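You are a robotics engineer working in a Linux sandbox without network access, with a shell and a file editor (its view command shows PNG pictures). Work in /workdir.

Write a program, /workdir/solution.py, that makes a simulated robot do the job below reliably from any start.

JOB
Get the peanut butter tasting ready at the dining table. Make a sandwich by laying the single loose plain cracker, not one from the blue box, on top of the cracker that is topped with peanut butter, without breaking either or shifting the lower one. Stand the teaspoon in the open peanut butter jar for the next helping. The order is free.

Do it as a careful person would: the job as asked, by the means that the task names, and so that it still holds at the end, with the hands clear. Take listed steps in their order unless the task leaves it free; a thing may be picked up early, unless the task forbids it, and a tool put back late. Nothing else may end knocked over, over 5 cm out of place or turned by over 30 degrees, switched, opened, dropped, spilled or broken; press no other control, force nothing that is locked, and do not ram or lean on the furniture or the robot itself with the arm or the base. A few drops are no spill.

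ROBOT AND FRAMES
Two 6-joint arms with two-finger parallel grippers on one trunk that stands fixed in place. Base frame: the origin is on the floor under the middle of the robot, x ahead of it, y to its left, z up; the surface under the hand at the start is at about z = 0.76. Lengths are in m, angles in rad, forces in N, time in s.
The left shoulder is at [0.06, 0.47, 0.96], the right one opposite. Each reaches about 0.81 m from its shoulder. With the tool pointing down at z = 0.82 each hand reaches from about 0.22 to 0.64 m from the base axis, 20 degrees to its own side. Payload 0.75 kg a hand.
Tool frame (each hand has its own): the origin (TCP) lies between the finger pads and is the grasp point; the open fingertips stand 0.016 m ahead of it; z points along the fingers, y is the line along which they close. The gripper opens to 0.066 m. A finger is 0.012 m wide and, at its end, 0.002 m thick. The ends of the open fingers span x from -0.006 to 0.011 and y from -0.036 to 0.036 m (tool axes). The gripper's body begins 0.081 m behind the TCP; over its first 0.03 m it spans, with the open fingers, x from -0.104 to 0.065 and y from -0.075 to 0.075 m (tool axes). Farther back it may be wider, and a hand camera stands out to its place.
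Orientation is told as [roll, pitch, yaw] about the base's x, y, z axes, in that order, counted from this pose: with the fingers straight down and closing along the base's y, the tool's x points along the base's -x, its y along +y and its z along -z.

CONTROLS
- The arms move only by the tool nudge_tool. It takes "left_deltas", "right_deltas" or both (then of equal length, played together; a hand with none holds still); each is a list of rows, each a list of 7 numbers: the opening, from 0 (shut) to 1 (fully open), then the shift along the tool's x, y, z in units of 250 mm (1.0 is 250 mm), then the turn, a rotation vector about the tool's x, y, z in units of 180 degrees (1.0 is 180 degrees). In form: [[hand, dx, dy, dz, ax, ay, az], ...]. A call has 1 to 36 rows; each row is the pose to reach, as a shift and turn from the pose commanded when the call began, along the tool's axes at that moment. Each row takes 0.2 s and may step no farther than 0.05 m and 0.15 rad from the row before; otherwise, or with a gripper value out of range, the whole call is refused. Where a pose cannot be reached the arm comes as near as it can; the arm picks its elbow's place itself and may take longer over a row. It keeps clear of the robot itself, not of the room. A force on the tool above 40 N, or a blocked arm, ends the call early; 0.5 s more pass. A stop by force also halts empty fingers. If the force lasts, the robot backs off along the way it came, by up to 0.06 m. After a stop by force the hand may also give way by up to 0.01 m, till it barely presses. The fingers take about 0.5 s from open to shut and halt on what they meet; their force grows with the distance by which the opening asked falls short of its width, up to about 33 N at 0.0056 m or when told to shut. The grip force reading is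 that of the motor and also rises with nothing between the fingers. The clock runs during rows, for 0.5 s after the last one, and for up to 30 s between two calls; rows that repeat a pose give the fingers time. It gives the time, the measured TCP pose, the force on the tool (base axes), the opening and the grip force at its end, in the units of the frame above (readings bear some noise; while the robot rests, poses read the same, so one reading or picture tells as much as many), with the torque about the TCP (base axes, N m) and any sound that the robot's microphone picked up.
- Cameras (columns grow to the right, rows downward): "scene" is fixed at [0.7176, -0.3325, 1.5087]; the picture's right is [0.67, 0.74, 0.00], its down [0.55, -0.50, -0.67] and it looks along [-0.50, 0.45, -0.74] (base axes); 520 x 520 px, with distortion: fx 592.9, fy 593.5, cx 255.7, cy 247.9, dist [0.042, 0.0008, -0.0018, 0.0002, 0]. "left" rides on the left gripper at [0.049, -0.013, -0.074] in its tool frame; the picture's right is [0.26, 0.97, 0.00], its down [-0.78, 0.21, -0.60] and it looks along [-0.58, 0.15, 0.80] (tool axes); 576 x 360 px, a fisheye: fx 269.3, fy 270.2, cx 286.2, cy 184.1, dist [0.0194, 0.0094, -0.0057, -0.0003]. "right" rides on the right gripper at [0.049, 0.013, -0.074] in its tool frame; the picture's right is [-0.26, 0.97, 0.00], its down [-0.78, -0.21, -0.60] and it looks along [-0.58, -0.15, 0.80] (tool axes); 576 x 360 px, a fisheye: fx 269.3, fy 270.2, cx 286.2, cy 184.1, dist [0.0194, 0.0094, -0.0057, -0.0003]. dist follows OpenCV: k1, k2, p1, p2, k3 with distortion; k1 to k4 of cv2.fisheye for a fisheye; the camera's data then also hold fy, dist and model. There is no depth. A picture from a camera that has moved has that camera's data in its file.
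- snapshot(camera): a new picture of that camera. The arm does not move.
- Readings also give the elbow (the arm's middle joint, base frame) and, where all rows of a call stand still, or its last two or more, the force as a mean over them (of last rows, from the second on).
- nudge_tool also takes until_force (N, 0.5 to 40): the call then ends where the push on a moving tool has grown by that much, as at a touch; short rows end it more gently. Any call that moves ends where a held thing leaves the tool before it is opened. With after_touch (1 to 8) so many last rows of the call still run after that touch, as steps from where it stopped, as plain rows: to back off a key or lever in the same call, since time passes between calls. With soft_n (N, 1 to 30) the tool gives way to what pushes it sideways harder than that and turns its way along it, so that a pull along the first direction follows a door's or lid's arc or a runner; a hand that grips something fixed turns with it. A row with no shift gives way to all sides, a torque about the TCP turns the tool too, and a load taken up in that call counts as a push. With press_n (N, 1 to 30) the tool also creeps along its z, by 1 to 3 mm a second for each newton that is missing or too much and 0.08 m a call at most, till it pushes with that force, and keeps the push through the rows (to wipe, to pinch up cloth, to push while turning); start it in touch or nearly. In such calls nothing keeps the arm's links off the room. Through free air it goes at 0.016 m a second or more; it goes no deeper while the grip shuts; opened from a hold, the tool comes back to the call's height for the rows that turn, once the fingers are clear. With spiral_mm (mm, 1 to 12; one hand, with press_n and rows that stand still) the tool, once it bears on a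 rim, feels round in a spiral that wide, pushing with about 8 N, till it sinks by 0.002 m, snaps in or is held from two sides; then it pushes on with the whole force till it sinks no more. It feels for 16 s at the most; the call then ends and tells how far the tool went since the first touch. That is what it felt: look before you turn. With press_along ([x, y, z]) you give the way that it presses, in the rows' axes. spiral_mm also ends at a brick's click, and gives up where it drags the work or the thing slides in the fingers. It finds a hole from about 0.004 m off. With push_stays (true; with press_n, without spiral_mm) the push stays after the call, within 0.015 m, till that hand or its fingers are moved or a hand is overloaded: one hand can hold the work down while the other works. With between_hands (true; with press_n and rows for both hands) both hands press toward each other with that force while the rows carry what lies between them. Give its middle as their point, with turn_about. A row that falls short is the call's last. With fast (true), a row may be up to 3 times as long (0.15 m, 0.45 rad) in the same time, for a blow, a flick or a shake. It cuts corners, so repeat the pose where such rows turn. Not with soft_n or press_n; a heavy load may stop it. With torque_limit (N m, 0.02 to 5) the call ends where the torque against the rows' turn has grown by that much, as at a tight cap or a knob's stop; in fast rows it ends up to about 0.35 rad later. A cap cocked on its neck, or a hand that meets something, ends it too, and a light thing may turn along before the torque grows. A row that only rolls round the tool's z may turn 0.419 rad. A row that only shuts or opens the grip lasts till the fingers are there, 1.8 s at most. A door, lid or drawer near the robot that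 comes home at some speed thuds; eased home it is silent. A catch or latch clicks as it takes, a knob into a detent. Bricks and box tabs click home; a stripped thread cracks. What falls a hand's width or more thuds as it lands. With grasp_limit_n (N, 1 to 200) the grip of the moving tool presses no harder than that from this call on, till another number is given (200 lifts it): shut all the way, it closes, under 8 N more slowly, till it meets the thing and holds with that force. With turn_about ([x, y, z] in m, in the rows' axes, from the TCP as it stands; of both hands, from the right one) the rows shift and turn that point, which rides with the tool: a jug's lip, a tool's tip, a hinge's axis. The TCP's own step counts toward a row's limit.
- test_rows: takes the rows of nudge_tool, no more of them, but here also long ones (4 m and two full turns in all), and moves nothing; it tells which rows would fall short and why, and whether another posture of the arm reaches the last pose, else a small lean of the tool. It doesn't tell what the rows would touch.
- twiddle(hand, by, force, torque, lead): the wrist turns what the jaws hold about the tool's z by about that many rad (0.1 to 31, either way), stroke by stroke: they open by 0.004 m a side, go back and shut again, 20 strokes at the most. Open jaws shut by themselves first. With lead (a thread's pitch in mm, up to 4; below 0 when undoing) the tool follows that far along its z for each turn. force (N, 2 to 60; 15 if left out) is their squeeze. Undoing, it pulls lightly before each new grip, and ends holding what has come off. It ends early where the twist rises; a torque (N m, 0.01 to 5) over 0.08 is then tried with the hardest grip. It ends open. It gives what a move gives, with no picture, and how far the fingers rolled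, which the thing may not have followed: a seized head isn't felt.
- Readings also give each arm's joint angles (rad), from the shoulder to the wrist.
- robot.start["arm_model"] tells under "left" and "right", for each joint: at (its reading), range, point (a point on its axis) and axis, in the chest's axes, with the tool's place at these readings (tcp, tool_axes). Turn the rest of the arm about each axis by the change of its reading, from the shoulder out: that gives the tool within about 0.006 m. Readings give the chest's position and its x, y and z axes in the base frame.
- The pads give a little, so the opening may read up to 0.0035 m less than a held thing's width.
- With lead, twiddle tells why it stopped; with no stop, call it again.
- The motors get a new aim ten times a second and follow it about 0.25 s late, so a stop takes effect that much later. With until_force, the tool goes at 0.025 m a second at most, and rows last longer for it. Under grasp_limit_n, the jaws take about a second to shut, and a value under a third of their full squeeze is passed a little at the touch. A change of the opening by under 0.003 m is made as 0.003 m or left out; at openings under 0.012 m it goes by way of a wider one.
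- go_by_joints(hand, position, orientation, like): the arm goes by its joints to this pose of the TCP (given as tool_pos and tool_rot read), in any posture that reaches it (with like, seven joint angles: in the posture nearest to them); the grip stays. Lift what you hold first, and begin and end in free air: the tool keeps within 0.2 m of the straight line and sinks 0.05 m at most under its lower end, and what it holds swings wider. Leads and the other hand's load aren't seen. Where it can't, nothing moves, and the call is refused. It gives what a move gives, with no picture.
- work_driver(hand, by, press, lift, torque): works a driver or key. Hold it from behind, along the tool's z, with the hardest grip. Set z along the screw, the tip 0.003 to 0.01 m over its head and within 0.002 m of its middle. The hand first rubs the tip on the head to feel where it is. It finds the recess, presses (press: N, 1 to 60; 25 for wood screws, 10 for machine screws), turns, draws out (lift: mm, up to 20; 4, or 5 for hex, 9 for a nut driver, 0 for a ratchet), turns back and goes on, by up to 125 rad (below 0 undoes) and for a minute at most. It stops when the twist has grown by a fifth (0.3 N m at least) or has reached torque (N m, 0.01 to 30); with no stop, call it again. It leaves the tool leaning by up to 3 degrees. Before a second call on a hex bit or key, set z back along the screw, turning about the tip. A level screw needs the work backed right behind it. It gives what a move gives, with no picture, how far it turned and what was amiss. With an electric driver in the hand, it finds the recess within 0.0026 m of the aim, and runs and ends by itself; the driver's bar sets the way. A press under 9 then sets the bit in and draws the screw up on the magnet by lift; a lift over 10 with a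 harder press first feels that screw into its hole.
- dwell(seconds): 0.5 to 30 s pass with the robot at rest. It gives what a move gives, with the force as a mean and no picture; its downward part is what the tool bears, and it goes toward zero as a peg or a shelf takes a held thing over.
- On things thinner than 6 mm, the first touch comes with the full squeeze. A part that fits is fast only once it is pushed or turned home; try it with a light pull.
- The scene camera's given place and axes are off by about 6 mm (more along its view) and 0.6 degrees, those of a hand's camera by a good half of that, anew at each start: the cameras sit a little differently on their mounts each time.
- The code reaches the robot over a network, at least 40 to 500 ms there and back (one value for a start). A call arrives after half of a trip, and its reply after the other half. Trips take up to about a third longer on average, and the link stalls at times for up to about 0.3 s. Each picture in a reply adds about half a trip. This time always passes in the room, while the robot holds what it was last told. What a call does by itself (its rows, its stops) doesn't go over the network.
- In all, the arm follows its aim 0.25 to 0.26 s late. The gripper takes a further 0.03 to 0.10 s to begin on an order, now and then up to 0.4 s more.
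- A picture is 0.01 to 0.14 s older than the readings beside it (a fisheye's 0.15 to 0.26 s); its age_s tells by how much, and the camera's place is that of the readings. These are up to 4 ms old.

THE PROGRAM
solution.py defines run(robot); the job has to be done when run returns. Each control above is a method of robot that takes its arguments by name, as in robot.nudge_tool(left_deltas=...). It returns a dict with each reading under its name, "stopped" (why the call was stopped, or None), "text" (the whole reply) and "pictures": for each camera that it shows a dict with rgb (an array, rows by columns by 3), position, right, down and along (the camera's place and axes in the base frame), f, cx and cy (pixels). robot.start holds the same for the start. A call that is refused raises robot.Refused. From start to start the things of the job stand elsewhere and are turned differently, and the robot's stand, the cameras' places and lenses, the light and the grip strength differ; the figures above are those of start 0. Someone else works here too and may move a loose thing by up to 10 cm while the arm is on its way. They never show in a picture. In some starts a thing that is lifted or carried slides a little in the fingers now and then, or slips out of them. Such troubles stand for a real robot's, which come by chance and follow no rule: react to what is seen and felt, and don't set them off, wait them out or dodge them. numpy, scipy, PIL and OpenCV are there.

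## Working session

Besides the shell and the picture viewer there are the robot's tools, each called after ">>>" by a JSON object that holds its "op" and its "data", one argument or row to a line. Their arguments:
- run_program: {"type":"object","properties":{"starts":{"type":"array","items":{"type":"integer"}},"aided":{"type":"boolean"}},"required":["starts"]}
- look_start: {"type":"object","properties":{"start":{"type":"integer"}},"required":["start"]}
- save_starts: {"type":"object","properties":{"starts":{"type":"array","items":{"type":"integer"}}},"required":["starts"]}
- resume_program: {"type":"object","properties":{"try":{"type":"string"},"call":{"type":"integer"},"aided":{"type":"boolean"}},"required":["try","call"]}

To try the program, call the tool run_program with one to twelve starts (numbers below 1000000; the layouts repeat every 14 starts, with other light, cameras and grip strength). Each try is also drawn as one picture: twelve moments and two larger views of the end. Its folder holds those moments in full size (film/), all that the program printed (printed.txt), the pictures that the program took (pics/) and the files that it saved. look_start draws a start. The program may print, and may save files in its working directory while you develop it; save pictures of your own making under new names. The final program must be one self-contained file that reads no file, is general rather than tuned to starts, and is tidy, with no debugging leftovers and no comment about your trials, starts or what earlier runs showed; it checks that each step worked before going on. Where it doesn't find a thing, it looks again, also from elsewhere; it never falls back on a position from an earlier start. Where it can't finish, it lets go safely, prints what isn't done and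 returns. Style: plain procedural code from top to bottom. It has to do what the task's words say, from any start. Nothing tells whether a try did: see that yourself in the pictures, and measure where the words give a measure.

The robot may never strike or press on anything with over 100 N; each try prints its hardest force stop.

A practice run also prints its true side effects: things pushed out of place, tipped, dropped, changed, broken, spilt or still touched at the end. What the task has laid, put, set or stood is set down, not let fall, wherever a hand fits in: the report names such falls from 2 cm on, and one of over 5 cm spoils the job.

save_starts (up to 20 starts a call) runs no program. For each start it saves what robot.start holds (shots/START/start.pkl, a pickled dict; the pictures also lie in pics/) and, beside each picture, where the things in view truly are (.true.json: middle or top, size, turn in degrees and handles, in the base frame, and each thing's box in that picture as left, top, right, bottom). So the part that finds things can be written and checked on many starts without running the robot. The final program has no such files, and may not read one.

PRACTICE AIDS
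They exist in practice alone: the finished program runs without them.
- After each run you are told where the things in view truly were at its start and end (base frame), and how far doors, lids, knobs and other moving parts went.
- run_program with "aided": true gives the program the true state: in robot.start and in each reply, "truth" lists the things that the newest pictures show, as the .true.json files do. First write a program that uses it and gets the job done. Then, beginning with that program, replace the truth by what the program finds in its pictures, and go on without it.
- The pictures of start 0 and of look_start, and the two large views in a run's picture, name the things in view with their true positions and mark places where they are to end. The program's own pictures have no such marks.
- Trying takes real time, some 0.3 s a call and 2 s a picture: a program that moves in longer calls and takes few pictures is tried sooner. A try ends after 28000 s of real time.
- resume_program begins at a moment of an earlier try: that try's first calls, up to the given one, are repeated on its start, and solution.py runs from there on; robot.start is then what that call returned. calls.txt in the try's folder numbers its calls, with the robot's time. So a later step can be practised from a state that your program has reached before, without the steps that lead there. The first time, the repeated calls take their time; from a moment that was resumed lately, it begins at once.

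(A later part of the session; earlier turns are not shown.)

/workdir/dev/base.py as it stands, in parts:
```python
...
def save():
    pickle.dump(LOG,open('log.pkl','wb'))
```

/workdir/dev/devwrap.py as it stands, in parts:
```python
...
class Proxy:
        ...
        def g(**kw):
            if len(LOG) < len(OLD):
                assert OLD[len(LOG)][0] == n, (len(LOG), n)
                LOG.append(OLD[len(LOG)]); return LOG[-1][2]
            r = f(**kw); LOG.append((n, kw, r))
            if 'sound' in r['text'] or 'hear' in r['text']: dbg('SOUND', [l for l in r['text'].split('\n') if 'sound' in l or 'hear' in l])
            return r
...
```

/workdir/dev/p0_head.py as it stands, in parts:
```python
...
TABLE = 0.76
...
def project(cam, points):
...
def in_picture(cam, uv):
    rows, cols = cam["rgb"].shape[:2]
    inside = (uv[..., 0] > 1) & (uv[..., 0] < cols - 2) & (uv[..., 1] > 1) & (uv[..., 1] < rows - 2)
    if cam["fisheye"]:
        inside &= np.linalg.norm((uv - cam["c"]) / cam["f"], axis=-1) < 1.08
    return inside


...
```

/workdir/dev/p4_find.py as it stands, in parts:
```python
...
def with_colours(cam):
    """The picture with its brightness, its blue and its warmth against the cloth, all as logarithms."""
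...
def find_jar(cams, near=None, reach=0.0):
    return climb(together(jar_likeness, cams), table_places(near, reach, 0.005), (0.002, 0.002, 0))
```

```bash
cd /workdir/dev && cat p2_arm.py p3_plan.py
```

```text
# ---------------------------------------------------------------- the arms

def new_arm(hand, start):
    model = start["arm_model"][hand]
    chest = np.array(start["chest position"])
    axis = np.array(model["axis"])[JOINTS]
    at = np.array(model["at"])[JOINTS]
    return dict(at=at, limits=np.array(model["range"])[JOINTS], point=np.array(model["point"])[JOINTS] + chest,
                axis=axis / np.linalg.norm(axis, axis=1, keepdims=True), tcp=np.array(model["tcp"]) + chest,
                R=tidy_rotation(np.array(model["tool_axes"]).T), mount=mount_of(hand, start["pictures"][hand]),
                aim=at.copy(), opening=1.0, sag=FIRST_SAG.copy(), way=np.zeros(6), seen_at=at.copy(),
                error=np.zeros(9), doubt=np.diag(np.array([0.02] * 3 + [0.04] * 3 + [0.006] * 3) ** 2))


def forward(arm, q):
    """TCP, tool axes, Jacobian and joint places for these joint angles."""
    R, t, axes, places = np.eye(3), np.zeros(3), [], []
    for axis, point, turn in zip(arm["axis"], arm["point"], q - arm["at"]):
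        axes.append(R @ axis)
        places.append(R @ point + t)
        R = R @ rotv(axis * turn)
        t = places[-1] - R @ point
    p, axes, places = R @ arm["tcp"] + t, np.array(axes), np.array(places)
    return p, R @ arm["R"], np.r_[cross(axes, p - places).T, axes.T], places


def true_pose(hand, q=None):
    """Where the tool truly is at these readings, the present ones if none are given."""
    arm = S[hand]
    p, R = forward(arm, (joints(hand) if q is None else q) + arm["error"][:6])[:2]
    return p + arm["error"][6:], R


def solve(hand, p, R, near=None):
    """The readings at which the tool truly has this pose, with the elbow up and the wrist bent
    the usual way; None if there are none. near is a first guess."""
    arm = S[hand]
    wrist = p - arm["error"][6:] + R @ WRIST
    reach = wrist - arm["point"][1]
    if np.linalg.norm(reach) > 0.598:
        return None
    if near is None:
        near = np.array([np.arctan2(reach[1], reach[0]) * arm["axis"][0, 2], 0.0, 1.5, 0.0, 1.3, 0.0])
    q = near + arm["error"][:6]
    for _ in range(40):
        now, axes, J, _ = forward(arm, q)
        miss = np.r_[wrist - now - axes @ WRIST, vrot(R @ axes.T)]
        if np.abs(miss).max() < 2e-5:
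            if wrap(q[4]) < 0:
                q[3:] = q[3] + np.pi, -q[4], q[5] + np.pi
            q = wrap(q - arm["error"][:6])
            usable = np.all((q > arm["limits"][:, 0] + 0.06) & (q < arm["limits"][:, 1] - 0.06))
            return q if usable and q[2] > 0.4 and q[4] > 0.2 else None
        J[:3] += cross(J[3:].T, axes @ WRIST).T
        step = J.T @ np.linalg.solve(J @ J.T + 1e-5 * np.eye(6), miss)
        q = q + np.clip(step, -0.6, 0.6)
    return None


def joints(hand):
    return np.array(S["reply"][hand + "_joint angles"])[JOINTS]


def hand_camera(hand, picture):
    """The picture with its camera's true pose. The arm's errors are learnt from it on the way."""
    arm, q = S[hand], joints(hand)
    moved = np.abs(q - arm["seen_at"]).max()
    arm["doubt"] = arm["doubt"] + np.diag(np.r_[[0.001 + 0.004 * min(moved, 1)] * 6, [0.0002 + 0.001 * min(moved, 1)] * 3] ** 2)
    arm["seen_at"] = q

    def expected():
        p, R = true_pose(hand)
        return dict(camera_of(picture), p=p + R @ arm["mount"][0], R=R @ arm["mount"][1])

    cam = expected()
    p, _, J, _ = forward(arm, q + arm["error"][:6])
    J[:3] += cross(J[3:].T, cam["p"] - p).T
    J = np.c_[J, np.eye(6)[:, :3]]
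    before = J @ arm["doubt"] @ J.T
    fit = locate(S["marks"], cam, before)
    if fit:
        gain = arm["doubt"] @ J.T @ np.linalg.inv(before)
        arm["error"] = arm["error"] + gain @ fit["x"]
        arm["doubt"] = arm["doubt"] + gain @ (fit["doubt"] - before) @ gain.T
        dbg("   seen", hand, len(fit["points"]), fit["x"][:3] * 1000, np.degrees(fit["x"][3:]), "err", arm["error"] * 1000)
    else:
        dbg("   NOT located", hand)
    return dict(expected(), located=fit is not None)


def look(name):
    picture = S["robot"].snapshot(camera=name)["pictures"][name]
    return dict(S["scene"], rgb=picture["rgb"].astype(np.float32)) if name == "scene" else hand_camera(name, picture)


# A joint trails its aim by its friction and by its load. The friction's share is about the same
# everywhere; the load's share, the sag, is learnt from every move through free air.
FRICTION = np.array([0.0025, 0.0195, 0.006, 0.003, 0.0045, 0.003])
FIRST_SAG = np.array([0.0, -0.011, 0.0, 0.0, 0.0, 0.0])


def play(hand, aims, **options):
    """Send the joint aims as rows, one aim to a row."""
    arm = S[hand]
    for first in range(0, len(aims), 36):
        p0, R0 = forward(arm, arm["aim"])[:2]
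        rows = []
        for aim in aims[first:first + 36]:
            p, R = forward(arm, aim)[:2]
            rows.append([float(v) for v in (arm["opening"], *(R0.T @ (p - p0) / 0.25), *(vrot(R0.T @ R) / np.pi))])
        S["reply"] = S["robot"].nudge_tool(**{hand + "_deltas": rows}, **options)
        arm["aim"] = aim.copy()
        if S["reply"]["stopped"]:
            dbg("   STOPPED", S["reply"]["stopped"])
            arm["aim"] = joints(hand)
            return False
    return True


def follow(hand, path, speed=0.12, free=True):
    """Go through the joint postures of the path at about this speed, leading each joint."""
    arm = S[hand]
    start = before = joints(hand)
    aims = [arm["aim"]]
    for q in path:
        way = np.where(np.abs(q - before) > 0.0015, np.sign(q - before), arm["way"])
        if np.any(way != arm["way"]) and (speed < 0.1 or before is start):
            slack = before + arm["sag"] + 0.85 * way * FRICTION
            aims += list(np.linspace(aims[-1], slack, int(np.abs(slack - aims[-1]).sum() / 0.12) + 2)[1:])
        arm["way"] = way
        aim = q + arm["sag"] + way * FRICTION
        a, b = forward(arm, before), forward(arm, q)
        rows = max(np.linalg.norm(b[0] - a[0]) / (0.2 * speed), np.linalg.norm(vrot(a[1].T @ b[1])) / min(speed, 0.1),
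                   np.abs(aim - aims[-1]).max() / 0.1, np.abs(aim - aims[-1]) @ [0.7, 0.7, 0.55, 0.2, 0.2, 0.01] / 0.048,
                   np.linalg.norm(vrot(forward(arm, aim)[1] @ forward(arm, aims[-1])[1].T)) / 0.13)
        aims += list(np.linspace(aims[-1], aim, int(rows) + 2)[1:])
        before = q
    if not play(hand, aims[1:] + aims[-1:]):
        return False
    q = joints(hand)
    if free:
        slid = ((q - start) * arm["way"] > 0.002) | ((path[-1] - q) * arm["way"] > 0)
        sag = arm["aim"] - q - arm["way"] * FRICTION
        arm["sag"] = arm["sag"] + 0.6 * slid * np.clip(sag - arm["sag"], -0.02, 0.02)
    return True


def settle(hand, p, R, within=0.002, tries=3):
    """Small corrections till the tool truly has this pose. Gives what is left of the distance."""
    for _ in range(tries + 1):
        now, axes = true_pose(hand)
        off, turn = np.linalg.norm(now - p), np.linalg.norm(vrot(axes.T @ R))
        dbg("   settle", (now - p) * 1000, np.degrees(vrot(axes @ R.T)), S["reply"][hand + "_contact_force"])
        q = solve(hand, p, R, joints(hand))
        if (off < within and turn < 8 * within) or q is None or _ == tries:
            break
        follow(hand, [q], speed=0.05)
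    return off


def line(hand, p, R, start=None):
    """Joint postures along the straight line to this pose; None if it cannot be followed."""
    q = joints(hand) if start is None else start
    p0, R0 = true_pose(hand, q)
    turn = vrot(R0.T @ R)
    steps = int(max(np.linalg.norm(p - p0) / 0.015, np.linalg.norm(turn) / 0.09)) + 1
    path = []
    for t in np.arange(1, steps + 1) / steps:
        nxt = solve(hand, p0 + t * (p - p0), R0 @ rotv(t * turn), q)
        if nxt is None or np.abs(nxt - q).max() > 0.45:
            return None
        path.append(nxt)
        q = nxt
    return path


def set_grip(hand, width, rows=4, **options):
    """Open or shut the fingers where the hand is. Gives the opening that they reach."""
    S[hand]["opening"] = float(np.clip(width / FULL_OPEN, 0, 1))
    play(hand, [S[hand]["aim"]] * rows, **options)
    return S["reply"][hand + "_opening"]


def set_up(robot):
    S.clear()
    S.update(robot=robot, reply=robot.start)
    pictures = robot.start["pictures"]
    for hand in HANDS:
        S[hand] = new_arm(hand, robot.start)
    S["scene"] = true_scene_camera(camera_of(pictures["scene"]), [camera_of(pictures[hand]) for hand in HANDS])
    S["marks"] = add_marks([], S["scene"])
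    cams = [hand_camera(hand, pictures[hand]) for hand in HANDS]
    for cam in cams:
        if cam["located"]:
            S["marks"] = add_marks(S["marks"], cam)
    return [S["scene"]] + cams


# ---------------------------------------------------------------- keeping clear

JAR_RADIUS, JAR_HEIGHT = 0.036, 0.096
CRACKER = 0.053                          # side of a cracker
DOLLOP_HEIGHT = 0.016                    # top of the peanut butter on the lower cracker
SPOON_HALF = 0.07                        # half the spoon's length
PLATFORM = (0.18, 0.832)                 # front and top of the plate on which the arms stand

BODY = np.array([(x, y, z) for x in np.linspace(-0.104, 0.065, 6) for y in np.linspace(-0.075, 0.075, 5)
                 for z in (-0.081, -0.12)])
FINGER = np.array([(x, y, z) for z, thick, x0, x1 in ((0.016, 0.002, -0.002, 0.009), (-0.004, 0.011, -0.005, 0.013),
                                                      (-0.03, 0.03, -0.012, 0.02), (-0.055, 0.04, -0.02, 0.025))
                   for x in (x0, x1) for y in (0, thick)])
NOTHING = np.zeros((0, 3))


def arm_shape(hand, q, width, load=NOTHING):
    """Balls that cover fingers and load, then the gripper's body, then the arm: middles and radii."""
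    arm = S[hand]
    p, R, _, places = forward(arm, q + arm["error"][:6])
    finger = FINGER + [0, width / 2, 0]
    tool = np.r_[finger, finger * [1, -1, 1], load, BODY]
    links = np.r_[np.linspace(p + R @ WRIST * 0.65, places[4], 3), np.linspace(places[4], places[2], 7)[1:]]
    return np.r_[p + tool @ R.T, links] + arm["error"][6:], np.r_[np.zeros(len(tool)), np.full(len(links), 0.04)]


def obstacles(but):
    """The things on the table as upright cylinders: x, y, radius and height."""
    things = {name: pose for name, pose in S["things"].items() if name not in but}
    sizes = dict(jar=(JAR_RADIUS, JAR_HEIGHT), plain=(0.034, 0.005), topped=(0.034, DOLLOP_HEIGHT),
                 sandwich=(0.038, 0.028), stood=(0.052, 0.14))
    rows = [(*things[name][:2], *sizes[name]) for name in sizes if name in things]
    if "spoon" in things:
        rows += [(*(things["spoon"][:2] + u * heading(things["spoon"][2])[:2]), radius, 0.014)
                 for u, radius in ((-0.06, 0.01), (-0.04, 0.01), (-0.02, 0.01), (0.0, 0.01), (0.03, 0.015), (0.055, 0.015))]
    return np.array(rows).reshape(-1, 4)


def clearance(hand, q, width, load=NOTHING, but=()):
    """The least gap between this arm and the table, the things, the platform and the other arm."""
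    points, radii = arm_shape(hand, q, width, load)
    x, _, z = points.T
    things = obstacles(but)
    aside = np.linalg.norm(points[:, None, :2] - things[:, :2], axis=2) - things[:, 2]
    gaps = np.maximum(aside, z[:, None] - TABLE - things[:, 3]).min(1, initial=1.0)
    gaps = np.minimum(gaps, np.maximum(x - PLATFORM[0], z - PLATFORM[1]))
    body = 2 * len(FINGER) + len(load)
    gaps[body:] = np.minimum(gaps[body:], z[body:] - TABLE - 0.02)
    others, other_radii = S["idle"].get(hand, (np.ones((1, 3)) * 9, np.zeros(1)))
    gaps = np.minimum(gaps, (cdist(points, others) - other_radii).min(1) - 0.04)
    return (gaps - radii).min()


def strain(hand, q):
    """How awkward a posture is: stretched, near a joint's end, or out among the things at the table's right."""
    limits = S[hand]["limits"]
    ends = np.minimum(q - limits[:, 0], limits[:, 1] - q).min()
    points = arm_shape(hand, q, FULL_OPEN)[0][:-6]
    edge = S["things"]["topped"][1] - 0.17 if "topped" in S["things"] else -0.32
    inside = np.min([points[:, 0] - 0.24, edge - points[:, 1], 1.2 - points[:, 2]], axis=0).max()
    return 2 * max(0, 0.85 - q[2]) + 2 * max(0, 0.6 - q[4]) + 3 * max(0, 0.3 - ends) + 40 * max(0, inside)


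def route(hand, start, goal, width, load=NOTHING):
    """Joint postures from one posture to another, rising first and sinking last as far as it takes."""
    def raised(q, rise):
        p, R = true_pose(hand, q)
        return line(hand, p + rise * UP, R, q) if rise else []

    def lowest(q):
        return arm_shape(hand, q, width, load)[0][:, 2].min()

    need = min(0.02, clearance(hand, start, width, load) - 0.003, clearance(hand, goal, width, load) - 0.003)
    floor = min(lowest(start), lowest(goal), TABLE + 0.04) - 0.005
    rises = (0, 0.03, 0.07, 0.12, 0.18)
    ups, downs = [[raised(q, rise) for rise in rises] for q in (start, goal)]
    for i, j in sorted(np.ndindex(5, 5), key=sum):
        if ups[i] is None or downs[j] is None:
            continue
        a, b = ([start] + ups[i])[-1], ([goal] + downs[j])[-1]
        steps = int(np.max(np.abs(b - a) / [0.04, 0.04, 0.04, 0.09, 0.09, 0.09])) + 2
        path = ups[i] + list(np.linspace(a, b, steps)[1:]) + ([goal] + downs[j])[-2::-1]
        if all(lowest(q) > floor and clearance(hand, q, width, load) > need for q in path):
            return path
    return None


# ---------------------------------------------------------------- choosing how to take hold

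HOLD_AT = -0.034                         # where the spoon is held, from its middle toward the bowl
SPOON_OPEN = 0.04


def pinch_point(lean):
    """The lowest point of the leaning fingertips, in the tool frame."""
    return TIP + [0.0052 * np.sign(lean), 0, 0]


def pinch_pose(xy, yaw, lean, height=0.0):
    R = tool_axes(yaw, lean)
    return np.array([xy[0], xy[1], TABLE + height]) - R @ pinch_point(lean), R


def rate(hand, poses, width, load=NOTHING, but=()):
    """The cost of a row of poses and the postures for them; None if one is out of reach or not clear."""
    postures, q = [], None
    for p, R in poses:
        q = solve(hand, p, R, q)
        if q is None or postures and np.abs(q - postures[-1]).max() > 1.5:
            return None
        postures.append(q)
    gap = min(clearance(hand, q, width, load, but) for q in postures)
    if gap < 0.004:
        return None
    return max(strain(hand, q) for q in postures) + 50 * max(0, 0.02 - gap), postures


def cracker_grips(hand, pose, leans, height, but):
    """The ways to have the fingers at two edges of a cracker at this pose: cost, yaw, lean, postures."""
    grips = []
    for lean in leans:
        for yaw in pose[2] + np.pi / 2 * np.arange(4):
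            poses = [pinch_pose(pose, yaw, lean, height + rise) for rise in (0, 0.03)]
            rated = rate(hand, poses, FULL_OPEN, but=but)
            if rated:
                grips.append((rated[0] + (1.5 * lean if lean > 0 else -lean), yaw, lean, rated[1]))
    return sorted(grips, key=lambda grip: grip[0])


def plan_cracker(hands):
    """Hand, yaw and lean with which the plain cracker is best taken and then laid on the other."""
    plans = []
    for hand in hands:
        for lean in np.radians([0, -12, 15, -24, 28, 38]):
            lays = cracker_grips(hand, S["things"]["topped"], [lean], DOLLOP_HEIGHT, ("plain", "topped"))
            for cost, yaw, _, postures in cracker_grips(hand, S["things"]["plain"], [lean], 0, ("plain",)) if lays else []:
                cost += min(lay[0] + 0.1 * np.abs(lay[3][0] - postures[0]).max() for lay in lays)
                plans.append((cost + 0.1 * np.abs(postures[0] - joints(hand)).max(), hand, yaw, lean))
    return min(plans)[1:] if plans else None


def spoon_in_hand(lean, side):
    """The held point and the way to the bowl in the tool frame; side 1 has the bowl where the camera looks."""
    R = tool_axes(0, lean)
    return pinch_point(lean) + R.T @ UP * 0.006, R.T @ heading(0) * side


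def spoon_load(lean, side):
    held, way = spoon_in_hand(lean, side)
    return np.array([held + (u - HOLD_AT) * way + [0, v, 0]
                     for u, v in ((-0.07, 0), (0.01, 0), (0.045, -0.015), (0.045, 0.015), (0.07, 0))])


def spoon_grip_pose(spoon, lean, side, back=0.0):
    p, R = pinch_pose(spoon[:2] + HOLD_AT * heading(spoon[2])[:2], spoon[2] + np.pi * (side < 0), lean)
    return p - back * R[:, 2], R


def dip_pose(jar, lean, side, yaw, slant, height):
    """The tool's pose that has the held spoon's tip at this height over the jar's foot, bowl down."""
    held, way = spoon_in_hand(lean, side)
    R = tool_axes(yaw, lean - side * (np.pi / 2 - slant))
    tip = np.array([jar[0], jar[1], TABLE + height]) + side * 0.04 * slant * heading(yaw)
    return tip - R @ (held + (SPOON_HALF - HOLD_AT) * way), R


def spoon_dips(hand, lean, side):
    """The ways to stand the held spoon in the jar: cost, yaw, slant, postures."""
    dips = []
    for slant in np.radians([0, 10]):
        for yaw in np.radians(np.arange(0, 360, 20)):
            poses = [dip_pose(S["things"]["jar"], lean, side, yaw, slant, height) for height in (JAR_HEIGHT + 0.03, 0.005)]
            poses.append((poses[1][0] - 0.06 * poses[1][1][:, 2] + 0.01 * UP, poses[1][1]))
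            rated = rate(hand, poses, 0.025, but=("spoon", "jar"))
            if rated:
                dips.append((rated[0] + slant, yaw, slant, rated[1]))
    return sorted(dips, key=lambda dip: dip[0])


def plan_spoon(hands):
    """Hand, lean and side with which the spoon is best taken and then stood in the jar."""
    grips = []
    for hand in hands:
        for side, degrees in ((1, 36), (1, 27), (1, 18), (1, 8), (-1, -24), (-1, -14), (-1, 0), (-1, 12)):
            lean = np.radians(degrees)
            poses = [spoon_grip_pose(S["things"]["spoon"], lean, side, back) for back in (0, 0.03, 0.07)]
            rated = rate(hand, poses, SPOON_OPEN, but=("spoon",))
            if rated:
                grips.append((rated[0] + 0.6 * (0.65 - side * lean) + 0.2 * (side < 0), hand, lean, side, rated[1][0]))
    best = (np.inf, None, None, None)
    for cost, hand, lean, side, q in sorted(grips, key=lambda grip: grip[0]):
        if cost < best[0] - 0.2:
            for dip in spoon_dips(hand, lean, side):
                best = min(best, (cost + dip[0] + 0.1 * np.abs(dip[3][0] - q).max(), hand, lean, side))
    return best[1:] if best[1] else None
```

```bash
cd /workdir/dev && cat p4_find.py det2.py devwrap.py b4.py mkcal.py
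```

```text
# ---------------------------------------------------------------- finding things in pictures
# A pose is x, y and yaw. A likeness rates many poses at once, from 0 to 1, by probing the picture
# at points on the thing and just beside it.

AREA = (0.16, 0.68, -0.48, 0.36)         # the part of the table within the arms' reach
HOLES = 0.0088 * np.array([(i, j) for i in range(-2, 3) for j in range(-2, 3) if (i + j) % 2 == 0])


def probe(cam, image, poses, u, v, height):
    """The image at points given in each pose's own axes, and whether the picture shows them."""
    x, y, yaw = poses[:, :3].T[..., None].astype(np.float32)
    u, v, height = (np.asarray(a, np.float32) for a in (u, v, height))
    points = np.broadcast_arrays(x + u * np.cos(yaw) - v * np.sin(yaw), y + u * np.sin(yaw) + v * np.cos(yaw), TABLE + height)
    uv = project(cam, np.stack(points, -1))
    return sample(image, uv), in_picture(cam, uv)


def all_parts(parts, unseen):
    """Geometric mean over the parts, each a pair of values and of where these are seen."""
    means = [np.where(seen, values, unseen).mean(1) for values, seen in parts]
    return np.prod(np.clip(means, 0.01, 1), axis=0) ** (1 / len(parts))


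def spoon_height(u):
    return np.interp(u, (-0.07, 0.005, 0.025, 0.07), (0.002, 0.012, 0.011, 0.008))


def handle_contrast(cam, poses, u):
    """How much darker the handle is than the cloth on both of its sides."""
    half = np.interp(u, (-0.05, 0.005), (0.004, 0.002))
    v = np.concatenate([-half / 2, half / 2, -half - 0.003, half + 0.003])
    grey, seen = probe(cam, cam["grey"], poses, np.tile(u, 4), v, np.tile(spoon_height(u), 4))
    a, b, left, right = np.split(grey, 4, axis=1)
    return np.tanh(1.6 * (np.minimum(left, right) - (a + b) / 2)), seen[:, :len(u)]


def spoon_likeness(cam, poses, unseen=0.1):
    turn = np.radians([35, 60, 85, 110, 135, -35, -60, -85, -110, -135, 0, 12, -12])
    edges = []
    for grow in (-0.003, 0.003):
        u = np.r_[0.046 + (0.024 + grow) * np.cos(turn), -SPOON_HALF - 1.3 * grow]
        edges.append(probe(cam, cam["grey"], poses, u, np.r_[(0.0145 + grow) * np.sin(turn), 0], spoon_height(u)))
    rim, seen = np.tanh(1.6 * (edges[1][0] - edges[0][0])), edges[1][1]
    parts = [(rim[:, k], seen[:, k]) for k in (slice(0, 5), slice(5, 10), slice(10, 14), slice(13, 14))]
    parts[3] = (0.25 + 0.75 * parts[3][0], parts[3][1])
    parts += [handle_contrast(cam, poses, np.arange(4) * 0.007 + u) for u in (-0.063, -0.035, -0.007)]
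    return all_parts(parts, unseen)


def spoon_seeds(cam, places):
    """Poses whose handle lies along a dark line through one of the places."""
    turn = np.arange(8) * np.pi / 4
    grey, seen = probe(cam, cam["grey"], places, np.r_[0, 0.008 * np.cos(turn)], np.r_[0, 0.008 * np.sin(turn)], 0.006)
    places = places[seen[:, 0] & (np.minimum(grey[:, 1:5], grey[:, 5:]).max(1) - grey[:, 0] > 0.2)]
    poses = (places[:, None] + np.outer(np.radians(np.arange(0, 360, 6)), UP)).reshape(-1, 3)
    poses[:, :2] += 0.035 * np.c_[np.cos(poses[:, 2]), np.sin(poses[:, 2])]
    if len(poses) > 4000:
        poses = poses[np.argsort(-handle_contrast(cam, poses, np.array([-0.058, -0.046, -0.022, -0.01]))[0].mean(1))[:4000]]
    return poses


def jar_likeness(cam, poses, unseen=0.1):
    to_camera = cam["p"][:2] - poses[:, :2]
    poses = np.c_[poses[:, :2], np.arctan2(to_camera[:, 1], to_camera[:, 0])]
    side = np.arccos(np.minimum(JAR_RADIUS / np.linalg.norm(to_camera, axis=1, keepdims=True), 1))
    spread, levels = np.linspace(-0.8, 0.8, 6), np.linspace(0.008, 0.07, 6)

    def ring(image, turn, radius, height):
        return probe(cam, image, poses, radius * np.cos(turn), radius * np.sin(turn), height)

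    def edge(turn, inner, outer):
        outside, seen = ring(cam["blue"], turn, *outer)
        return np.tanh(1.8 * (outside - ring(cam["blue"], turn, *inner)[0])), seen

    parts = [edge(s * side + 0 * levels, (0.032, levels), (0.039, levels)) for s in (-1, 1)]
    parts.append(edge(np.pi + (np.pi - side) * spread, (0.026, 0.074), (0.036, 0.092)))
    foot, seen = edge(side * spread, (0.034, 0.005), (0.038, 0.0))
    parts.append((0.25 + 0.75 * foot, seen))
    warm, seen = ring(cam["warm"], np.arange(9) * 2.4, 0.008 * np.sqrt(np.arange(9)), 0.073)
    parts += [(ramp(warm, 0.3, 0.65), seen)] * 2
    warm, seen = ring(cam["warm"], side * np.tile(spread[::2] + 0.15, 2), 0.034, np.repeat([0.015, 0.04], 3))
    return all_parts(parts + [(ramp(warm, 0.0, 0.3), seen)], unseen)


def table_places(near, reach, step):
    x0, x1, y0, y1 = AREA if near is None else (near[0] - reach, near[0] + reach, near[1] - reach, near[1] + reach)
    return np.stack(np.meshgrid(np.arange(x0, x1, step), np.arange(y0, y1, step), [0.0]), -1).reshape(-1, 3)


def climb(likeness, poses, step):
    """The best pose near the best of these, found in ever finer steps, and its likeness."""
    moves = np.array(list(np.ndindex(3, 3, 3))) - 1.0
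    for scale, keep in ((1, 60), (1, 30), (0.5, 10), (0.25, 3), (0.12, 1)):
        poses = poses[np.argsort(-likeness(poses))[:keep]]
        poses = np.unique((poses[:, None] + scale * np.array(step) * moves).reshape(-1, 3).round(6), axis=0)
    scores = likeness(poses)
    return poses[np.argmax(scores)], scores.max()


def with_colours(cam):
    """The picture with its brightness, its blue and its warmth against the cloth, all as logarithms."""
    logs = np.log(blur(cam["rgb"], 0.6) + 8)
    view, seen = probe(cam, logs, table_places(None, 0, 0.01), [0], [0], 0)
    view = view[seen] if seen.any() else view[:, 0]
    cloth = np.median(view[view[:, 2] >= np.percentile(view[:, 2], 70)], axis=0)
    red, green, blue = np.moveaxis(logs - cloth, 2, 0)
    return dict(cam, grey=np.maximum(red, green), blue=blue.copy(), warm=np.minimum(red - blue, 2.5 * (green - blue)))


def together(likeness, cams):
    """A likeness over several pictures: the best of them, raised by what the others add."""
    return lambda poses: np.sum([likeness(cam, poses) ** 4 for cam in cams], axis=0) ** 0.25


def find_spoon(cams, near=None, reach=0.0):
    seeds = np.concatenate([spoon_seeds(cam, table_places(near, reach, 0.003)) for cam in cams] + [np.zeros((1, 3))])
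    return climb(together(spoon_likeness, cams), seeds, (0.002, 0.002, 0.04))


def find_jar(cams, near=None, reach=0.0):
    return climb(together(jar_likeness, cams), table_places(near, reach, 0.005), (0.002, 0.002, 0))


AREA=(0.14,0.74,-0.52,0.40)
def window(near,reach,res):
    x0,x1,y0,y1=AREA if near is None else (near[0]-reach,near[0]+reach,near[1]-reach,near[1]+reach)
    return x0,y0,int((x1-x0)/res),int((y1-y0)/res),res
def stencil(half,res,yaw):
    n=int(half/res); X,Y=np.meshgrid(np.arange(-n,n+1)*res,np.arange(-n,n+1)*res,indexing='ij')
    return X*np.cos(yaw)+Y*np.sin(yaw),Y*np.cos(yaw)-X*np.sin(yaw)
def correlate(f,k): return cv2.filter2D(f.astype(np.float32),-1,k.astype(np.float32),borderType=cv2.BORDER_CONSTANT)
def mean_over(f,mask): return correlate(f,mask/mask.sum())
HOLES=0.0088*np.array([(i,j) for i in range(-2,3) for j in range(-2,3) if (i+j)%2==0])
def best_turn(score,yaws,win):
    best=(-9,)
    for yaw in yaws:
        s=score(yaw); i,j=np.unravel_index(np.argmax(s),s.shape)
        if s[i,j]>best[0]: best=(float(s[i,j]),win[0]+i*win[4],win[1]+j*win[4],yaw)
    return best
def find_plain(cam,near=None,reach=0.15,z=TABLE+0.004):
    win=window(near,reach,0.001); v,ok=top_view(cam,win,z)
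    g=np.log(v[...,1:].mean(2)+30); f=(blur(g,3.0)-blur(g,1.0))*ok
    f=f/np.sqrt(blur(f*f,5)+0.004**2)
    def score(yaw):
        U,V=stencil(0.033,win[4],yaw); inside=(np.abs(U)<0.0225)&(np.abs(V)<0.0225)
        k=sum(np.exp(-((U-a)**2+(V-b)**2)/(2*0.0017**2)) for a,b in HOLES)
        k=(k-k[inside].mean())*inside
        return correlate(f,k/np.linalg.norm(k))/np.sqrt(np.maximum(correlate(f*f,inside),0)+100)
    return best_turn(score,np.radians(np.arange(0,90,5)),win)
def cloth_relative(v,ok,res):
    """Colours as shares of the bare cloth's colour around them."""
    small=cv2.resize(v*ok[...,None],None,fx=res/0.004,fy=res/0.004,interpolation=cv2.INTER_AREA)
    med=cv2.medianBlur(cv2.morphologyEx(small,cv2.MORPH_CLOSE,disc(11)).astype(np.uint8),9).astype(np.float32)
    return (v+5)/(cv2.resize(med,v.shape[1::-1])+5)
def find_topped(cam,near=None,reach=0.15,dbg=False):
    win=window(near,reach,0.001); v,ok=top_view(cam,win,TABLE+0.004); v=blur(v,0.7)
    rel=cloth_relative(v,ok,win[4]); 
    yellow=np.log(rel[...,:2].mean(2)/rel[...,2]); red=np.log(rel[...,0]/rel[...,1])
    butter=ramp(yellow,0.25,0.40)*ramp(red,0.03,0.12)*ok
    pale=ramp(yellow,0.03,0.10)*(1-ramp(yellow,0.28,0.42))*ramp(rel[...,0],0.70,0.85)*ok
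    if dbg: return v,butter,pale
    U,V=stencil(0.03,win[4],0); r=np.hypot(U,V)
    core=ramp(mean_over(butter,r<0.013),0.5,0.95)*(1-ramp(mean_over(butter,(r>0.026)&(r<0.03)),0.35,0.7))
    def score(yaw):
        U,V=stencil(0.048,win[4],yaw); m=np.maximum(np.abs(U),np.abs(V))
        return core*(mean_over(pale,(m<0.026)&(np.hypot(U,V)>0.023))-mean_over(pale,(m>0.028)&(m<0.033)))
    return best_turn(score,np.radians(np.arange(0,90,5)),win)
def spoon_shape(U,V,grow=0.0):
    bowl=((U-0.046)/(0.024+grow))**2+(V/(0.0145+grow))**2<1
    handle=(U>-0.07-grow)&(U<0.022)&(np.abs(V)<np.interp(U,(-0.06,0.01),(0.0042,0.0025))+grow)
    return bowl,handle
def find_spoon(cam,near=None,reach=0.2,dbg=False):
    win=window(near,reach,0.002); v,ok=top_view(cam,win,TABLE+0.007,blur(cam['rgb'].astype(np.float32),0.5))
    g=v.max(2); back=cv2.morphologyEx(g,cv2.MORPH_CLOSE,disc(10)); white=np.percentile(back[ok],90)
    dark=ramp(1-(g+5)/(back+5),0.1,0.55)*ramp(back,0.25*white,0.4*white)*ok
    other=np.maximum(dark,1-ramp(back,0.3*white,0.55*white)*ok)
    def score(yaw):
        U,V=stencil(0.084,win[4],yaw); bowl,handle=spoon_shape(U,V)
        b1,h1=spoon_shape(U,V,0.004); b2,h2=spoon_shape(U,V,0.009); halo=(b2|h2)&~(b1|h1)
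        pairs=[(bowl&(V>0.006),halo&(U>0.025)&(V>0)),(bowl&(V<-0.006),halo&(U>0.025)&(V<0)),
               (bowl&(U>0.055),halo&(U>0.066)),(handle&(U<-0.05),halo&(U<-0.066)),
               (handle&(U>-0.02),halo&(np.abs(U)<0.02)),(handle&(U<-0.02),halo&(U<-0.02))]
        parts=[np.maximum(mean_over(dark,a)-mean_over(other,b),0.01) for a,b in pairs]
        return np.prod(parts,0)**(1/6)
    return best_turn(score,np.radians(np.arange(0,360,5)),win)
def jar_score(cam,win):
    """How much like the jar's outline each place looks from this camera: 1 fully, 0 not or unseen."""
    v=blur(cam['rgb'].astype(np.float32),0.7); t,ok=top_view(cam,window(None,0,0.004),TABLE,v)
    lum=t.mean(2)[ok]; cloth=np.median(t[ok][lum>np.percentile(lum,70)],0)
    rel=(v+5)/(cloth+5); warm=np.log(rel[...,0]/rel[...,2])
    brown=ramp(warm,0.15,0.45)*(1-ramp(rel[...,2],0.55,0.75))*ramp(np.log(rel[...,1]/rel[...,2]),-0.05,0.08)
    U,V=stencil(0.05,win[4],0); r=np.hypot(U,V); away=np.arctan2(V,U)
    X,Y=np.meshgrid(win[0]+win[4]*np.arange(win[2]),win[1]+win[4]*np.arange(win[3]),indexing='ij')
    levels=[top_view(cam,win,TABLE+h,brown) for h in (0.005,0.03,0.055,0.075)]
    views=[a*ok for a,ok in levels]
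    body=np.prod([np.maximum(mean_over(a,r<0.033),0) for a in views],0)**0.25
    return body,views
def find_jar(cams,near=None,reach=0.2):
    win=window(near,reach,0.002)
    s=sum(jar_score(c,win)[0]**2 for c in cams)
    return best_turn(lambda yaw:s,[0],win)


import pickle, time
np.set_printoptions(precision=1, suppress=True, linewidth=200)
LOG = []
def dbg(*a):
    if len(LOG) >= len(OLD): print(f"[{S['reply']['clock']:.0f}|{len(LOG)-1}]", *a)
def truth(name):
    for k, kw, r in LOG[::-1]:
        for x in r.get('truth') or []:
            if x['name'] == name: return x
def tr(*names):
    for n in names:
        x = truth(n); dbg('TRUTH', n, ' '.join(f'{k}={v}' for k, v in x.items() if k not in ('name', 'size', 'box', 'corners')) if x else None)
OLD = pickle.load(open(f'/workdir/runs/{REPLAY[0]}/log.pkl', 'rb'))[:REPLAY[1] + 1] if 'REPLAY' in globals() else []
class Proxy:
    def __init__(s, robot):
        s._r = robot; s.start = OLD[0][2] if OLD else robot.start; s.Refused = robot.Refused; LOG.append(('start', {}, s.start))
    def __getattr__(s, n):
        f = getattr(s._r, n)
        def g(**kw):
            if len(LOG) < len(OLD):
                assert OLD[len(LOG)][0] == n, (len(LOG), n)
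                LOG.append(OLD[len(LOG)]); return LOG[-1][2]
            r = f(**kw); LOG.append((n, kw, r))
            if 'sound' in r['text'] or 'hear' in r['text']: dbg('SOUND', [l for l in r['text'].split('\n') if 'sound' in l or 'hear' in l])
            return r
        return g
_run = run
def run(robot):
    try: _run(Proxy(robot))
    finally: pickle.dump(LOG, open('log.pkl', 'wb')); print('\n' + ' ' * 1500)
for f in ('p0_head','p3_plan','p4_find'): exec(open(f+'.py').read())
import pickle,sys,time
np.set_printoptions(precision=1,suppress=True,linewidth=200)
C=pickle.load(open('cal2.pkl','rb')); name=sys.argv[1]; f=globals()['find_'+name]; T=0; rows=[]
for s,d in C.items():
    cams=[with_colours(dict(c,rgb=c['rgb'].astype(np.float32))) for c in d['cams']]; t=d['truth'][name]; row=[]
    for cs in ([cams[0]],[cams[1]],[cams[2]],cams):
        t0=time.time(); p,sc=f(cs); T+=time.time()-t0
        row.append((sc,np.linalg.norm(p[:2]-t[:2])*1000,abs(np.degrees(wrap(p[2]-t[2],np.pi/2 if name in('plain','topped') else 2*np.pi)))*(name!='jar')))
    rows.append(row)
rows=np.array(rows); ok=(rows[...,1]<12)&(rows[...,2]<12)
for k,n in enumerate(('scene','left','right','all')):
    g=rows[ok[:,k],k]; print(n,ok[:,k].sum(),'good score pct',np.percentile(g[:,0],[0,5,25,50,90])*100,'err',np.percentile(g[:,1],[50,90,100]),np.percentile(g[:,2],[50,90,100]))
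    print('   bad',[(int(s),round(rows[s,k,0],2).item(),int(rows[s,k,1]),int(rows[s,k,2])) for s in sorted(np.nonzero(~ok[:,k])[0],key=lambda s:-rows[s,k,0])[:8]])
print('time',T/240)
for f in ('p0_head','p1_map','p2_arm'): exec(open(f+'.py').read())
import pickle,json,glob
def dbg(*a): pass
NAMES={'plain cracker':'plain','topped cracker':'topped','teaspoon':'spoon','peanut butter jar':'jar'}
def things(l):
    T={}
    for s in range(l,60,14):
        for f in glob.glob(f'../shots/{s}/pics/*.true.json'):
            for x in json.load(open(f))['things']:
                if x['name'] in NAMES: T[NAMES[x['name']]]=np.array([*x['centre'][:2],np.radians(x['yaw'])])
    return T
class Rb: pass
out={}
for s in range(60):
    r=Rb(); r.start=pickle.load(open(f'../shots/{s}/start.pkl','rb')); cams=set_up(r)
    out[s]=dict(cams=[dict(c,rgb=c['rgb'].astype(np.uint8)) for c in cams],truth=things(s%14))
pickle.dump(out,open('cal2.pkl','wb'))
```

```bash
cd /workdir/dev && cat e5.py e6.py mont.py ../last.sh; ls ../runs; python3 - <<'E'
import pickle
L=pickle.load(open('/workdir/runs/018_start0/log.pkl','rb')) if __import__('os').path.exists('/workdir/runs/018_start0/log.pkl') else None
print(len(L))
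print(L[-1][2]['text'][:1500])
print(L[0][2].keys())
for x in L[0][2]['truth']: print(x)
E
```

```text
def goto(h,p,R,speed=0.12,within=0.002):
    follow(h,line(h,p,R),speed); return settle(h,p,R,within,3)
def tipz(h):
    p,R=true_pose(h); return (p+R@TIP)*1000
def ease(h,share):
    arm=S[h]; q=joints(h); p,R=true_pose(h)
    way=np.sign(solve(h,p+0.01*UP,R,q)-q)*(np.abs(solve(h,p+0.01*UP,R,q)-q)>0.002)
    play(h,[q+arm['sag']+share*way*FRICTION]*2)
def run(robot):
    cams=set_up(robot)
    pl=find_plain(cams[0]); tp=find_topped(cams[0])
    goto('left',np.array([0.25,0.35,1.08]),tool_axes(0),within=0.02)
    h='right'
    for z in (0.06,0.02,0.02,0.02):
        yaw=(pl[3]+np.pi/4)%(np.pi/2)-np.pi/4; R=tool_axes(yaw)
        goto(h,np.array([pl[1],pl[2],TABLE+z])-R@TIP,R)
        c=look(h); old=pl; pl=find_plain(c,pl[1:3],0.15); dbg(np.array(pl)*1000)
        if z<0.03 and np.hypot(old[1]-pl[1],old[2]-pl[2])<0.003: break
    for z in (0.006,-0.002):
        follow(h,line(h,np.array([pl[1],pl[2],TABLE+z])-R@TIP,R),0.03,free=z>0.005); dbg(z,tipz(h),S['reply'][h+'_contact_force'])
    for share in (-0.5,0,0.5,0.8):
        ease(h,share); dbg(share,tipz(h),S['reply'][h+'_contact_force'])
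    c=look(h); dbg(np.array(find_plain(c,pl[1:3],0.06))*1000,tipz(h)); tr('plain cracker')
    dbg(set_grip(h,0,rows=2,grasp_limit_n=4),S['reply'][h+'_grip_force']); look(h); tr('plain cracker')
    if S['reply'][h+'_opening']>0.056: dbg(set_grip(h,0,rows=2,grasp_limit_n=7),S['reply'][h+'_grip_force']); look(h); tr('plain cracker')
    goto(h,np.array([pl[1],pl[2],TABLE+0.03])-R@TIP,R,speed=0.05); look(h); tr('plain cracker'); dbg(S['reply'][h+'_opening'],S['reply'][h+'_grip_force'],tipz(h))
    if S['reply'][h+'_opening']<0.045: return
    yaw=(tp[3]+np.pi/4)%(np.pi/2)-np.pi/4; R=tool_axes(yaw)
    goto(h,np.array([tp[1],tp[2],TABLE+0.03])-R@TIP,R); look(h); look('scene'); tr('plain cracker','topped cracker')
    def st(tag):
        look(h); a,b,c=truth('plain cracker'),truth('topped cracker'),truth('peanut butter dollop')
        dbg(tag,tipz(h),S['reply'][h+'_opening'],'| top',a['centre'],a['tilt'],'| low',b['centre'],b['yaw'],'| d',c and (c['centre'],c['top_z']))
    for z in ZS:
        p=np.array([tp[1]+DX,tp[2]+DY,TABLE+z])-R@TIP
        follow(h,line(h,p,R),0.02,free=z>0.018); st(z)
    for w in WS:
        set_grip(h,w,rows=1); st(w)
    follow(h,line(h,np.array([tp[1],tp[2],TABLE+0.05])-R@TIP,R),speed=0.05); st('up')
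REPLAY=('010_start0',22); WS=(0.066,)
import os
DX,DY,Z=[(0.008,-0.002,0.020),(-0.004,-0.002,0.020),(0.002,0.004,0.020),(0.002,-0.008,0.020),(0.002,-0.002,0.026)][(len(os.listdir('/workdir/runs'))-1-9)%5]; ZS=(Z,)
def goto(h,p,R,speed=0.12,within=0.002):
    follow(h,line(h,p,R),speed); return settle(h,p,R,within,3)
def tipz(h):
    p,R=true_pose(h); return (p+R@TIP)*1000
def ease(h,share):
    arm=S[h]; q=joints(h); p,R=true_pose(h)
    way=np.sign(solve(h,p+0.01*UP,R,q)-q)*(np.abs(solve(h,p+0.01*UP,R,q)-q)>0.002)
    play(h,[q+arm['sag']+share*way*FRICTION]*2)
def run(robot):
    cams=set_up(robot)
    sp=truth('teaspoon'); jar=np.array(truth('peanut butter jar')['centre'])+[-0.003,0,0]
    yaw=np.radians(sp['yaw']); c=np.array(sp['centre'])+[-0.003,0,0]
    goto('right',np.array([0.2,-0.25,1.1]),tool_axes(0),within=0.02)
    h='left'; th=np.radians(35)
    R=tool_axes(yaw,th); corner=np.array([0.0089,0,0.016]); g=c-0.032*heading(yaw); g[2]=TABLE
    S[h]['opening']=0.5
    def st(tag):
        look(h); look('scene'); a=truth('teaspoon'); b=truth('peanut butter jar')
        dbg(tag,tipz(h),S['reply'][h+'_opening'],S['reply'][h+'_contact_force'],S['reply']['stopped'],'|',{k:v for k,v in a.items() if k not in('name','size','box')},b['centre'],b['tilt'])
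    goto(h,g+0.1*UP-R@corner,R,within=0.01); st('high')
    goto(h,g+0.025*UP-R@corner,R); st('low')
    for z in (0.008,-0.002): follow(h,line(h,g+z*UP-R@corner,R),0.03,free=z>0.005)
    st('down'); ease(h,0.4)
    set_grip(h,0,rows=3); st('shut')
    follow(h,line(h,g+0.04*UP-R@corner,R),0.05); st('lift')
    follow(h,line(h,g+0.2*UP-R@corner,R),0.1)
    R2=tool_axes(np.radians(-170),th-np.pi/2)
    path=line(h,jar*[1,1,0]+0.99*UP-R2@corner,R2); dbg(np.array(path)[::4]*100)
    follow(h,path); st('over')
    for z in (0.97,0.95,0.94,0.93,0.92,0.91,0.90,0.89,0.88,0.87,0.865):
        follow(h,line(h,jar*[1,1,0]+z*UP-R2@corner,R2),0.03,free=z>0.94); st(z)
        if S['reply']['stopped'] or S['reply'][h+'_contact_force'][2]>15: break
    ease(h,0); set_grip(h,0.03); st('open')
    p,R3=true_pose(h); follow(h,line(h,p-0.08*R3[:,2],R3),0.05); st('back')
    robot.dwell(seconds=10); st('end')
import sys,glob
from PIL import Image, ImageDraw
d=sys.argv[1]; fs=sorted(glob.glob(d+'/pics/*.png'))
sel=sys.argv[2:]
if sel and sel[0].startswith('i'): fs=[fs[int(x.lstrip('i'))] for x in sel]
elif sel: fs=[f for f in fs if any(f.split('/')[-1].startswith(x) for x in sel)]
n=len(fs); cols=min(n,3) if n<=9 else 4; W=Image.new('RGB',(576*cols,360*((n+cols-1)//cols)))
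for k,f in enumerate(fs):
    im=Image.open(f).convert('RGB')
    if im.size[1]>360: im=im.crop((0,120,520,480))
    ImageDraw.Draw(im).text((3,3),f.split('/')[-1],fill=(255,0,0)); W.paste(im,((k%cols)*576,(k//cols)*360))
if cols==4: W=W.resize((W.size[0]*3//4,W.size[1]*3//4),Image.LANCZOS)
W.save('/workdir/pics/a.png')
#!/bin/bash
cd /workdir; d=$(ls -d runs/* | tail -1); echo $d; cut -c1-330 $d/printed.txt | grep -v "seen \|^ *$"
002_start0
005_start0
006_start0
007_start0
008_start0
009_start0
010_start0
011_start0
012_start0
013_start0
014_start0
015_start0
016_start0
017_start0
018_start0
69
taken
dict_keys(['stopped', 'text', 'clock', 'left_tool_pos', 'left_tool_rot', 'left_contact_force', 'left_ft_torque', 'left_opening', 'left_grip_force', 'left_joint angles', 'left_elbow', 'right_tool_pos', 'right_tool_rot', 'right_contact_force', 'right_ft_torque', 'right_opening', 'right_grip_force', 'right_joint angles', 'right_elbow', 'chest position', 'chest axes', 'truth', 'pictures', 'arm_model'])
{'name': 'plain cracker', 'centre': [0.316, -0.064, 0.762], 'size': [0.053, 0.053, 0.004], 'yaw': -11.0, 'tilt': 0, 'foot_top_z': [0.76, 0.764]}
{'name': 'topped cracker', 'centre': [0.471, -0.136, 0.762], 'size': [0.053, 0.053, 0.004], 'yaw': 169.0, 'tilt': 0, 'foot_top_z': [0.76, 0.764]}
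{'name': 'teaspoon', 'centre': [0.282, 0.154, 0.767], 'size': [0.14, 0.029, 0.014], 'yaw': -85.0, 'tilt': 0, 'foot_top_z': [0.76, 0.774], 'handles': [[0.28, 0.173, 0.767]]}
{'name': 'peanut butter jar', 'centre': [0.448, 0.139, 0.808], 'size': [0.072, 0.071, 0.096], 'yaw': 26.0, 'tilt': 0, 'foot_top_z': [0.76, 0.856]}
{'name': 'mini pumpkin', 'centre': [0.39, -0.428, 0.957], 'size': [0.109, 0.109, 0.07], 'yaw': -160.0, 'tilt': 0, 'foot_top_z': [0.922, 0.992]}
{'name': 'peanut butter dollop', 'centre': [0.47, -0.136, 0.769], 'corners': [[0.475, -0.154, 0.768], [0.486, -0.13, 0.77], [0.458, -0.122, 0.769], [0.451, -0.132, 0.768]], 'top_z': 0.776}
{'name': 'browning dial', 'centre': [0.37, -0.357, 0.809], 'handles': [[0.371, -0.355, 0.809]], 'moves': 'turns', 'axis': [-0.14, -0.99, 0.0], 'pivot': [0.369, -0.365, 0.809], 'now': 100.0, 'shut_open': [0.0, 250.0]}
{'name': 'frozen button', 'centre': [0.443, -0.374, 0.837], 'handles': [[0.443, -0.372, 0.837]], 'moves': 'slides', 'axis': [-0.14, -0.99, 0.0], 'now': -0.0, 'shut_open': [0.0, 0.002]}
{'name': 'reheat button', 'centre': [0.443, -0.374, 0.813], 'handles': [[0.443, -0.372, 0.813]], 'moves': 'slides', 'axis': [-0.14, -0.99, 0.0], 'now': -0.0, 'shut_open': [0.0, 0.002]}
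{'name': 'jar lid', 'centre': [0.599, 0.044, 0.77], 'size': [0.073, 0.073, 0.018], 'yaw': 180.0, 'tilt': 180, 'foot_top_z': [0.76, 0.779]}
{'name': 'cancel button', 'centre': [0.443, -0.374, 0.789], 'handles': [[0.443, -0.372, 0.789]], 'moves': 'slides', 'axis': [-0.14, -0.99, 0.0], 'now': -0.0, 'shut_open': [0.0, 0.002]}
{'name': 'toaster lever', 'centre': [0.392, -0.478, 0.865], 'handles': [[0.409, -0.356, 0.893]], 'moves': 'slides', 'axis': [0.0, 0.0, -1.0], 'now': -0.0, 'shut_open': [0.0, 0.06]}
{'name': 'silk flower bunch', 'centre': [0.374, -0.555, 1.049], 'size': [0.288, 0.231, 0.242], 'yaw': 180.0, 'tilt': 0, 'foot_top_z': [0.928, 1.17]}
{'name': 'snack plate', 'centre': [0.565, 0.385, 0.77], 'size': [0.2, 0.197, 0.02], 'yaw': 180.0, 'tilt': 0, 'foot_top_z': [0.76, 0.78]}
```

View /workdir/start0/pics/000_scene.png

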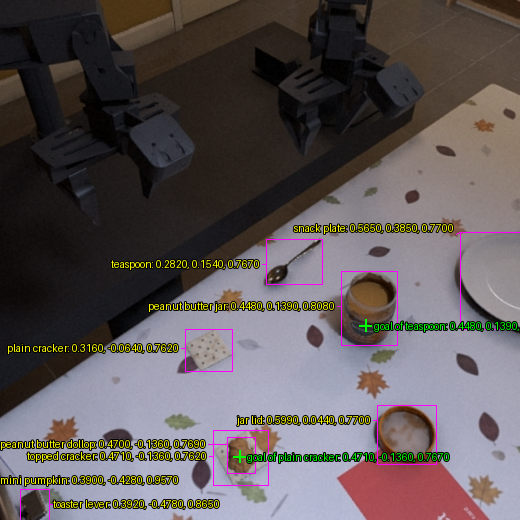

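```bash
cd /workdir/dev && cat > b5.py <<'E'
for f in ('p0_head','p3_plan','p4_find'): exec(open(f+'.py').read())
import pickle,sys,time
from PIL import Image, ImageDraw
np.set_printoptions(precision=1,suppress=True,linewidth=200)
C=pickle.load(open('cal2.pkl','rb'))
E={0:[],1:[],2:[]}; tiles=[]
for s,d in C.items():
    cams=[with_colours(dict(c,rgb=c['rgb'].astype(np.float32))) for c in d['cams']]; t=d['truth']['jar']
    for k,c in enumerate(cams):
        if not in_picture(c,project(c,[t[0],t[1],0.8])): continue
        p,sc=find_jar([c],t,0.05); a=t[:2]-c['p'][:2]; a/=np.linalg.norm(a); e=(p[:2]-t[:2])*1000
        E[k].append((s,sc*100,e@a,e@[-a[1],a[0]]))
        if np.linalg.norm(e)>10 and sc>0.5:
            im=Image.fromarray(c['rgb'].astype(np.uint8)); u=project(c,[t[0],t[1],0.808]).astype(int); Z=2
            im=im.crop((u[0]-60,u[1]-60,u[0]+60,u[1]+60)).resize((120*Z,120*Z),Image.BICUBIC); D=ImageDraw.Draw(im)
            for pos,col in ((t,(0,255,0)),(p,(255,0,0))):
                for h,r in((0,0.036),(0.096,0.032)):
                    w=np.linspace(0,2*np.pi,24); uv=(project(c,np.c_[pos[0]+r*np.cos(w),pos[1]+r*np.sin(w),0*w+TABLE+h])-u+60.5)*Z
                    for q in uv: D.point(tuple(q),fill=col); D.point((q[0]+1,q[1]),fill=col)
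            D.text((2,2),f'{s} cam{k} {sc:.2f}',fill=(0,0,255)); tiles.append(im)
for k in E:
    a=np.array(E[k]); g=a[a[:,1]>50]; print(k,len(a),len(g),'along',np.percentile(g[:,2],[0,10,50,90,100]),'across',np.percentile(g[:,3],[0,10,50,90,100]),np.percentile(g[:,1],[0,10,50,90]))
print(len(tiles)); tiles=tiles[:24]
W=Image.new('RGB',(240*6,240*((len(tiles)+5)//6)))
for i,t in enumerate(tiles): W.paste(t,(i%6*240,i//6*240))
W.save('/workdir/pics/a.png')
E
python3 b5.py
```

```text
0 60 60 along [-10.3  -4.4   4.   19.4  30.1] across [-7.8 -3.3  1.3  5.9  8.1] [65.9 69.4 77.6 87.3]
1 60 59 along [-33.5  -5.2   4.9  17.4  18.6] across [-11.8  -6.3  -0.9   3.7   7.2] [50.4 65.7 75.8 83.9]
2 47 32 along [-8.9 -4.1  1.8 19.4 21.6] across [-6.1 -3.3  0.2  4.5  8.9] [51.3 67.  75.4 86.6]
49
```

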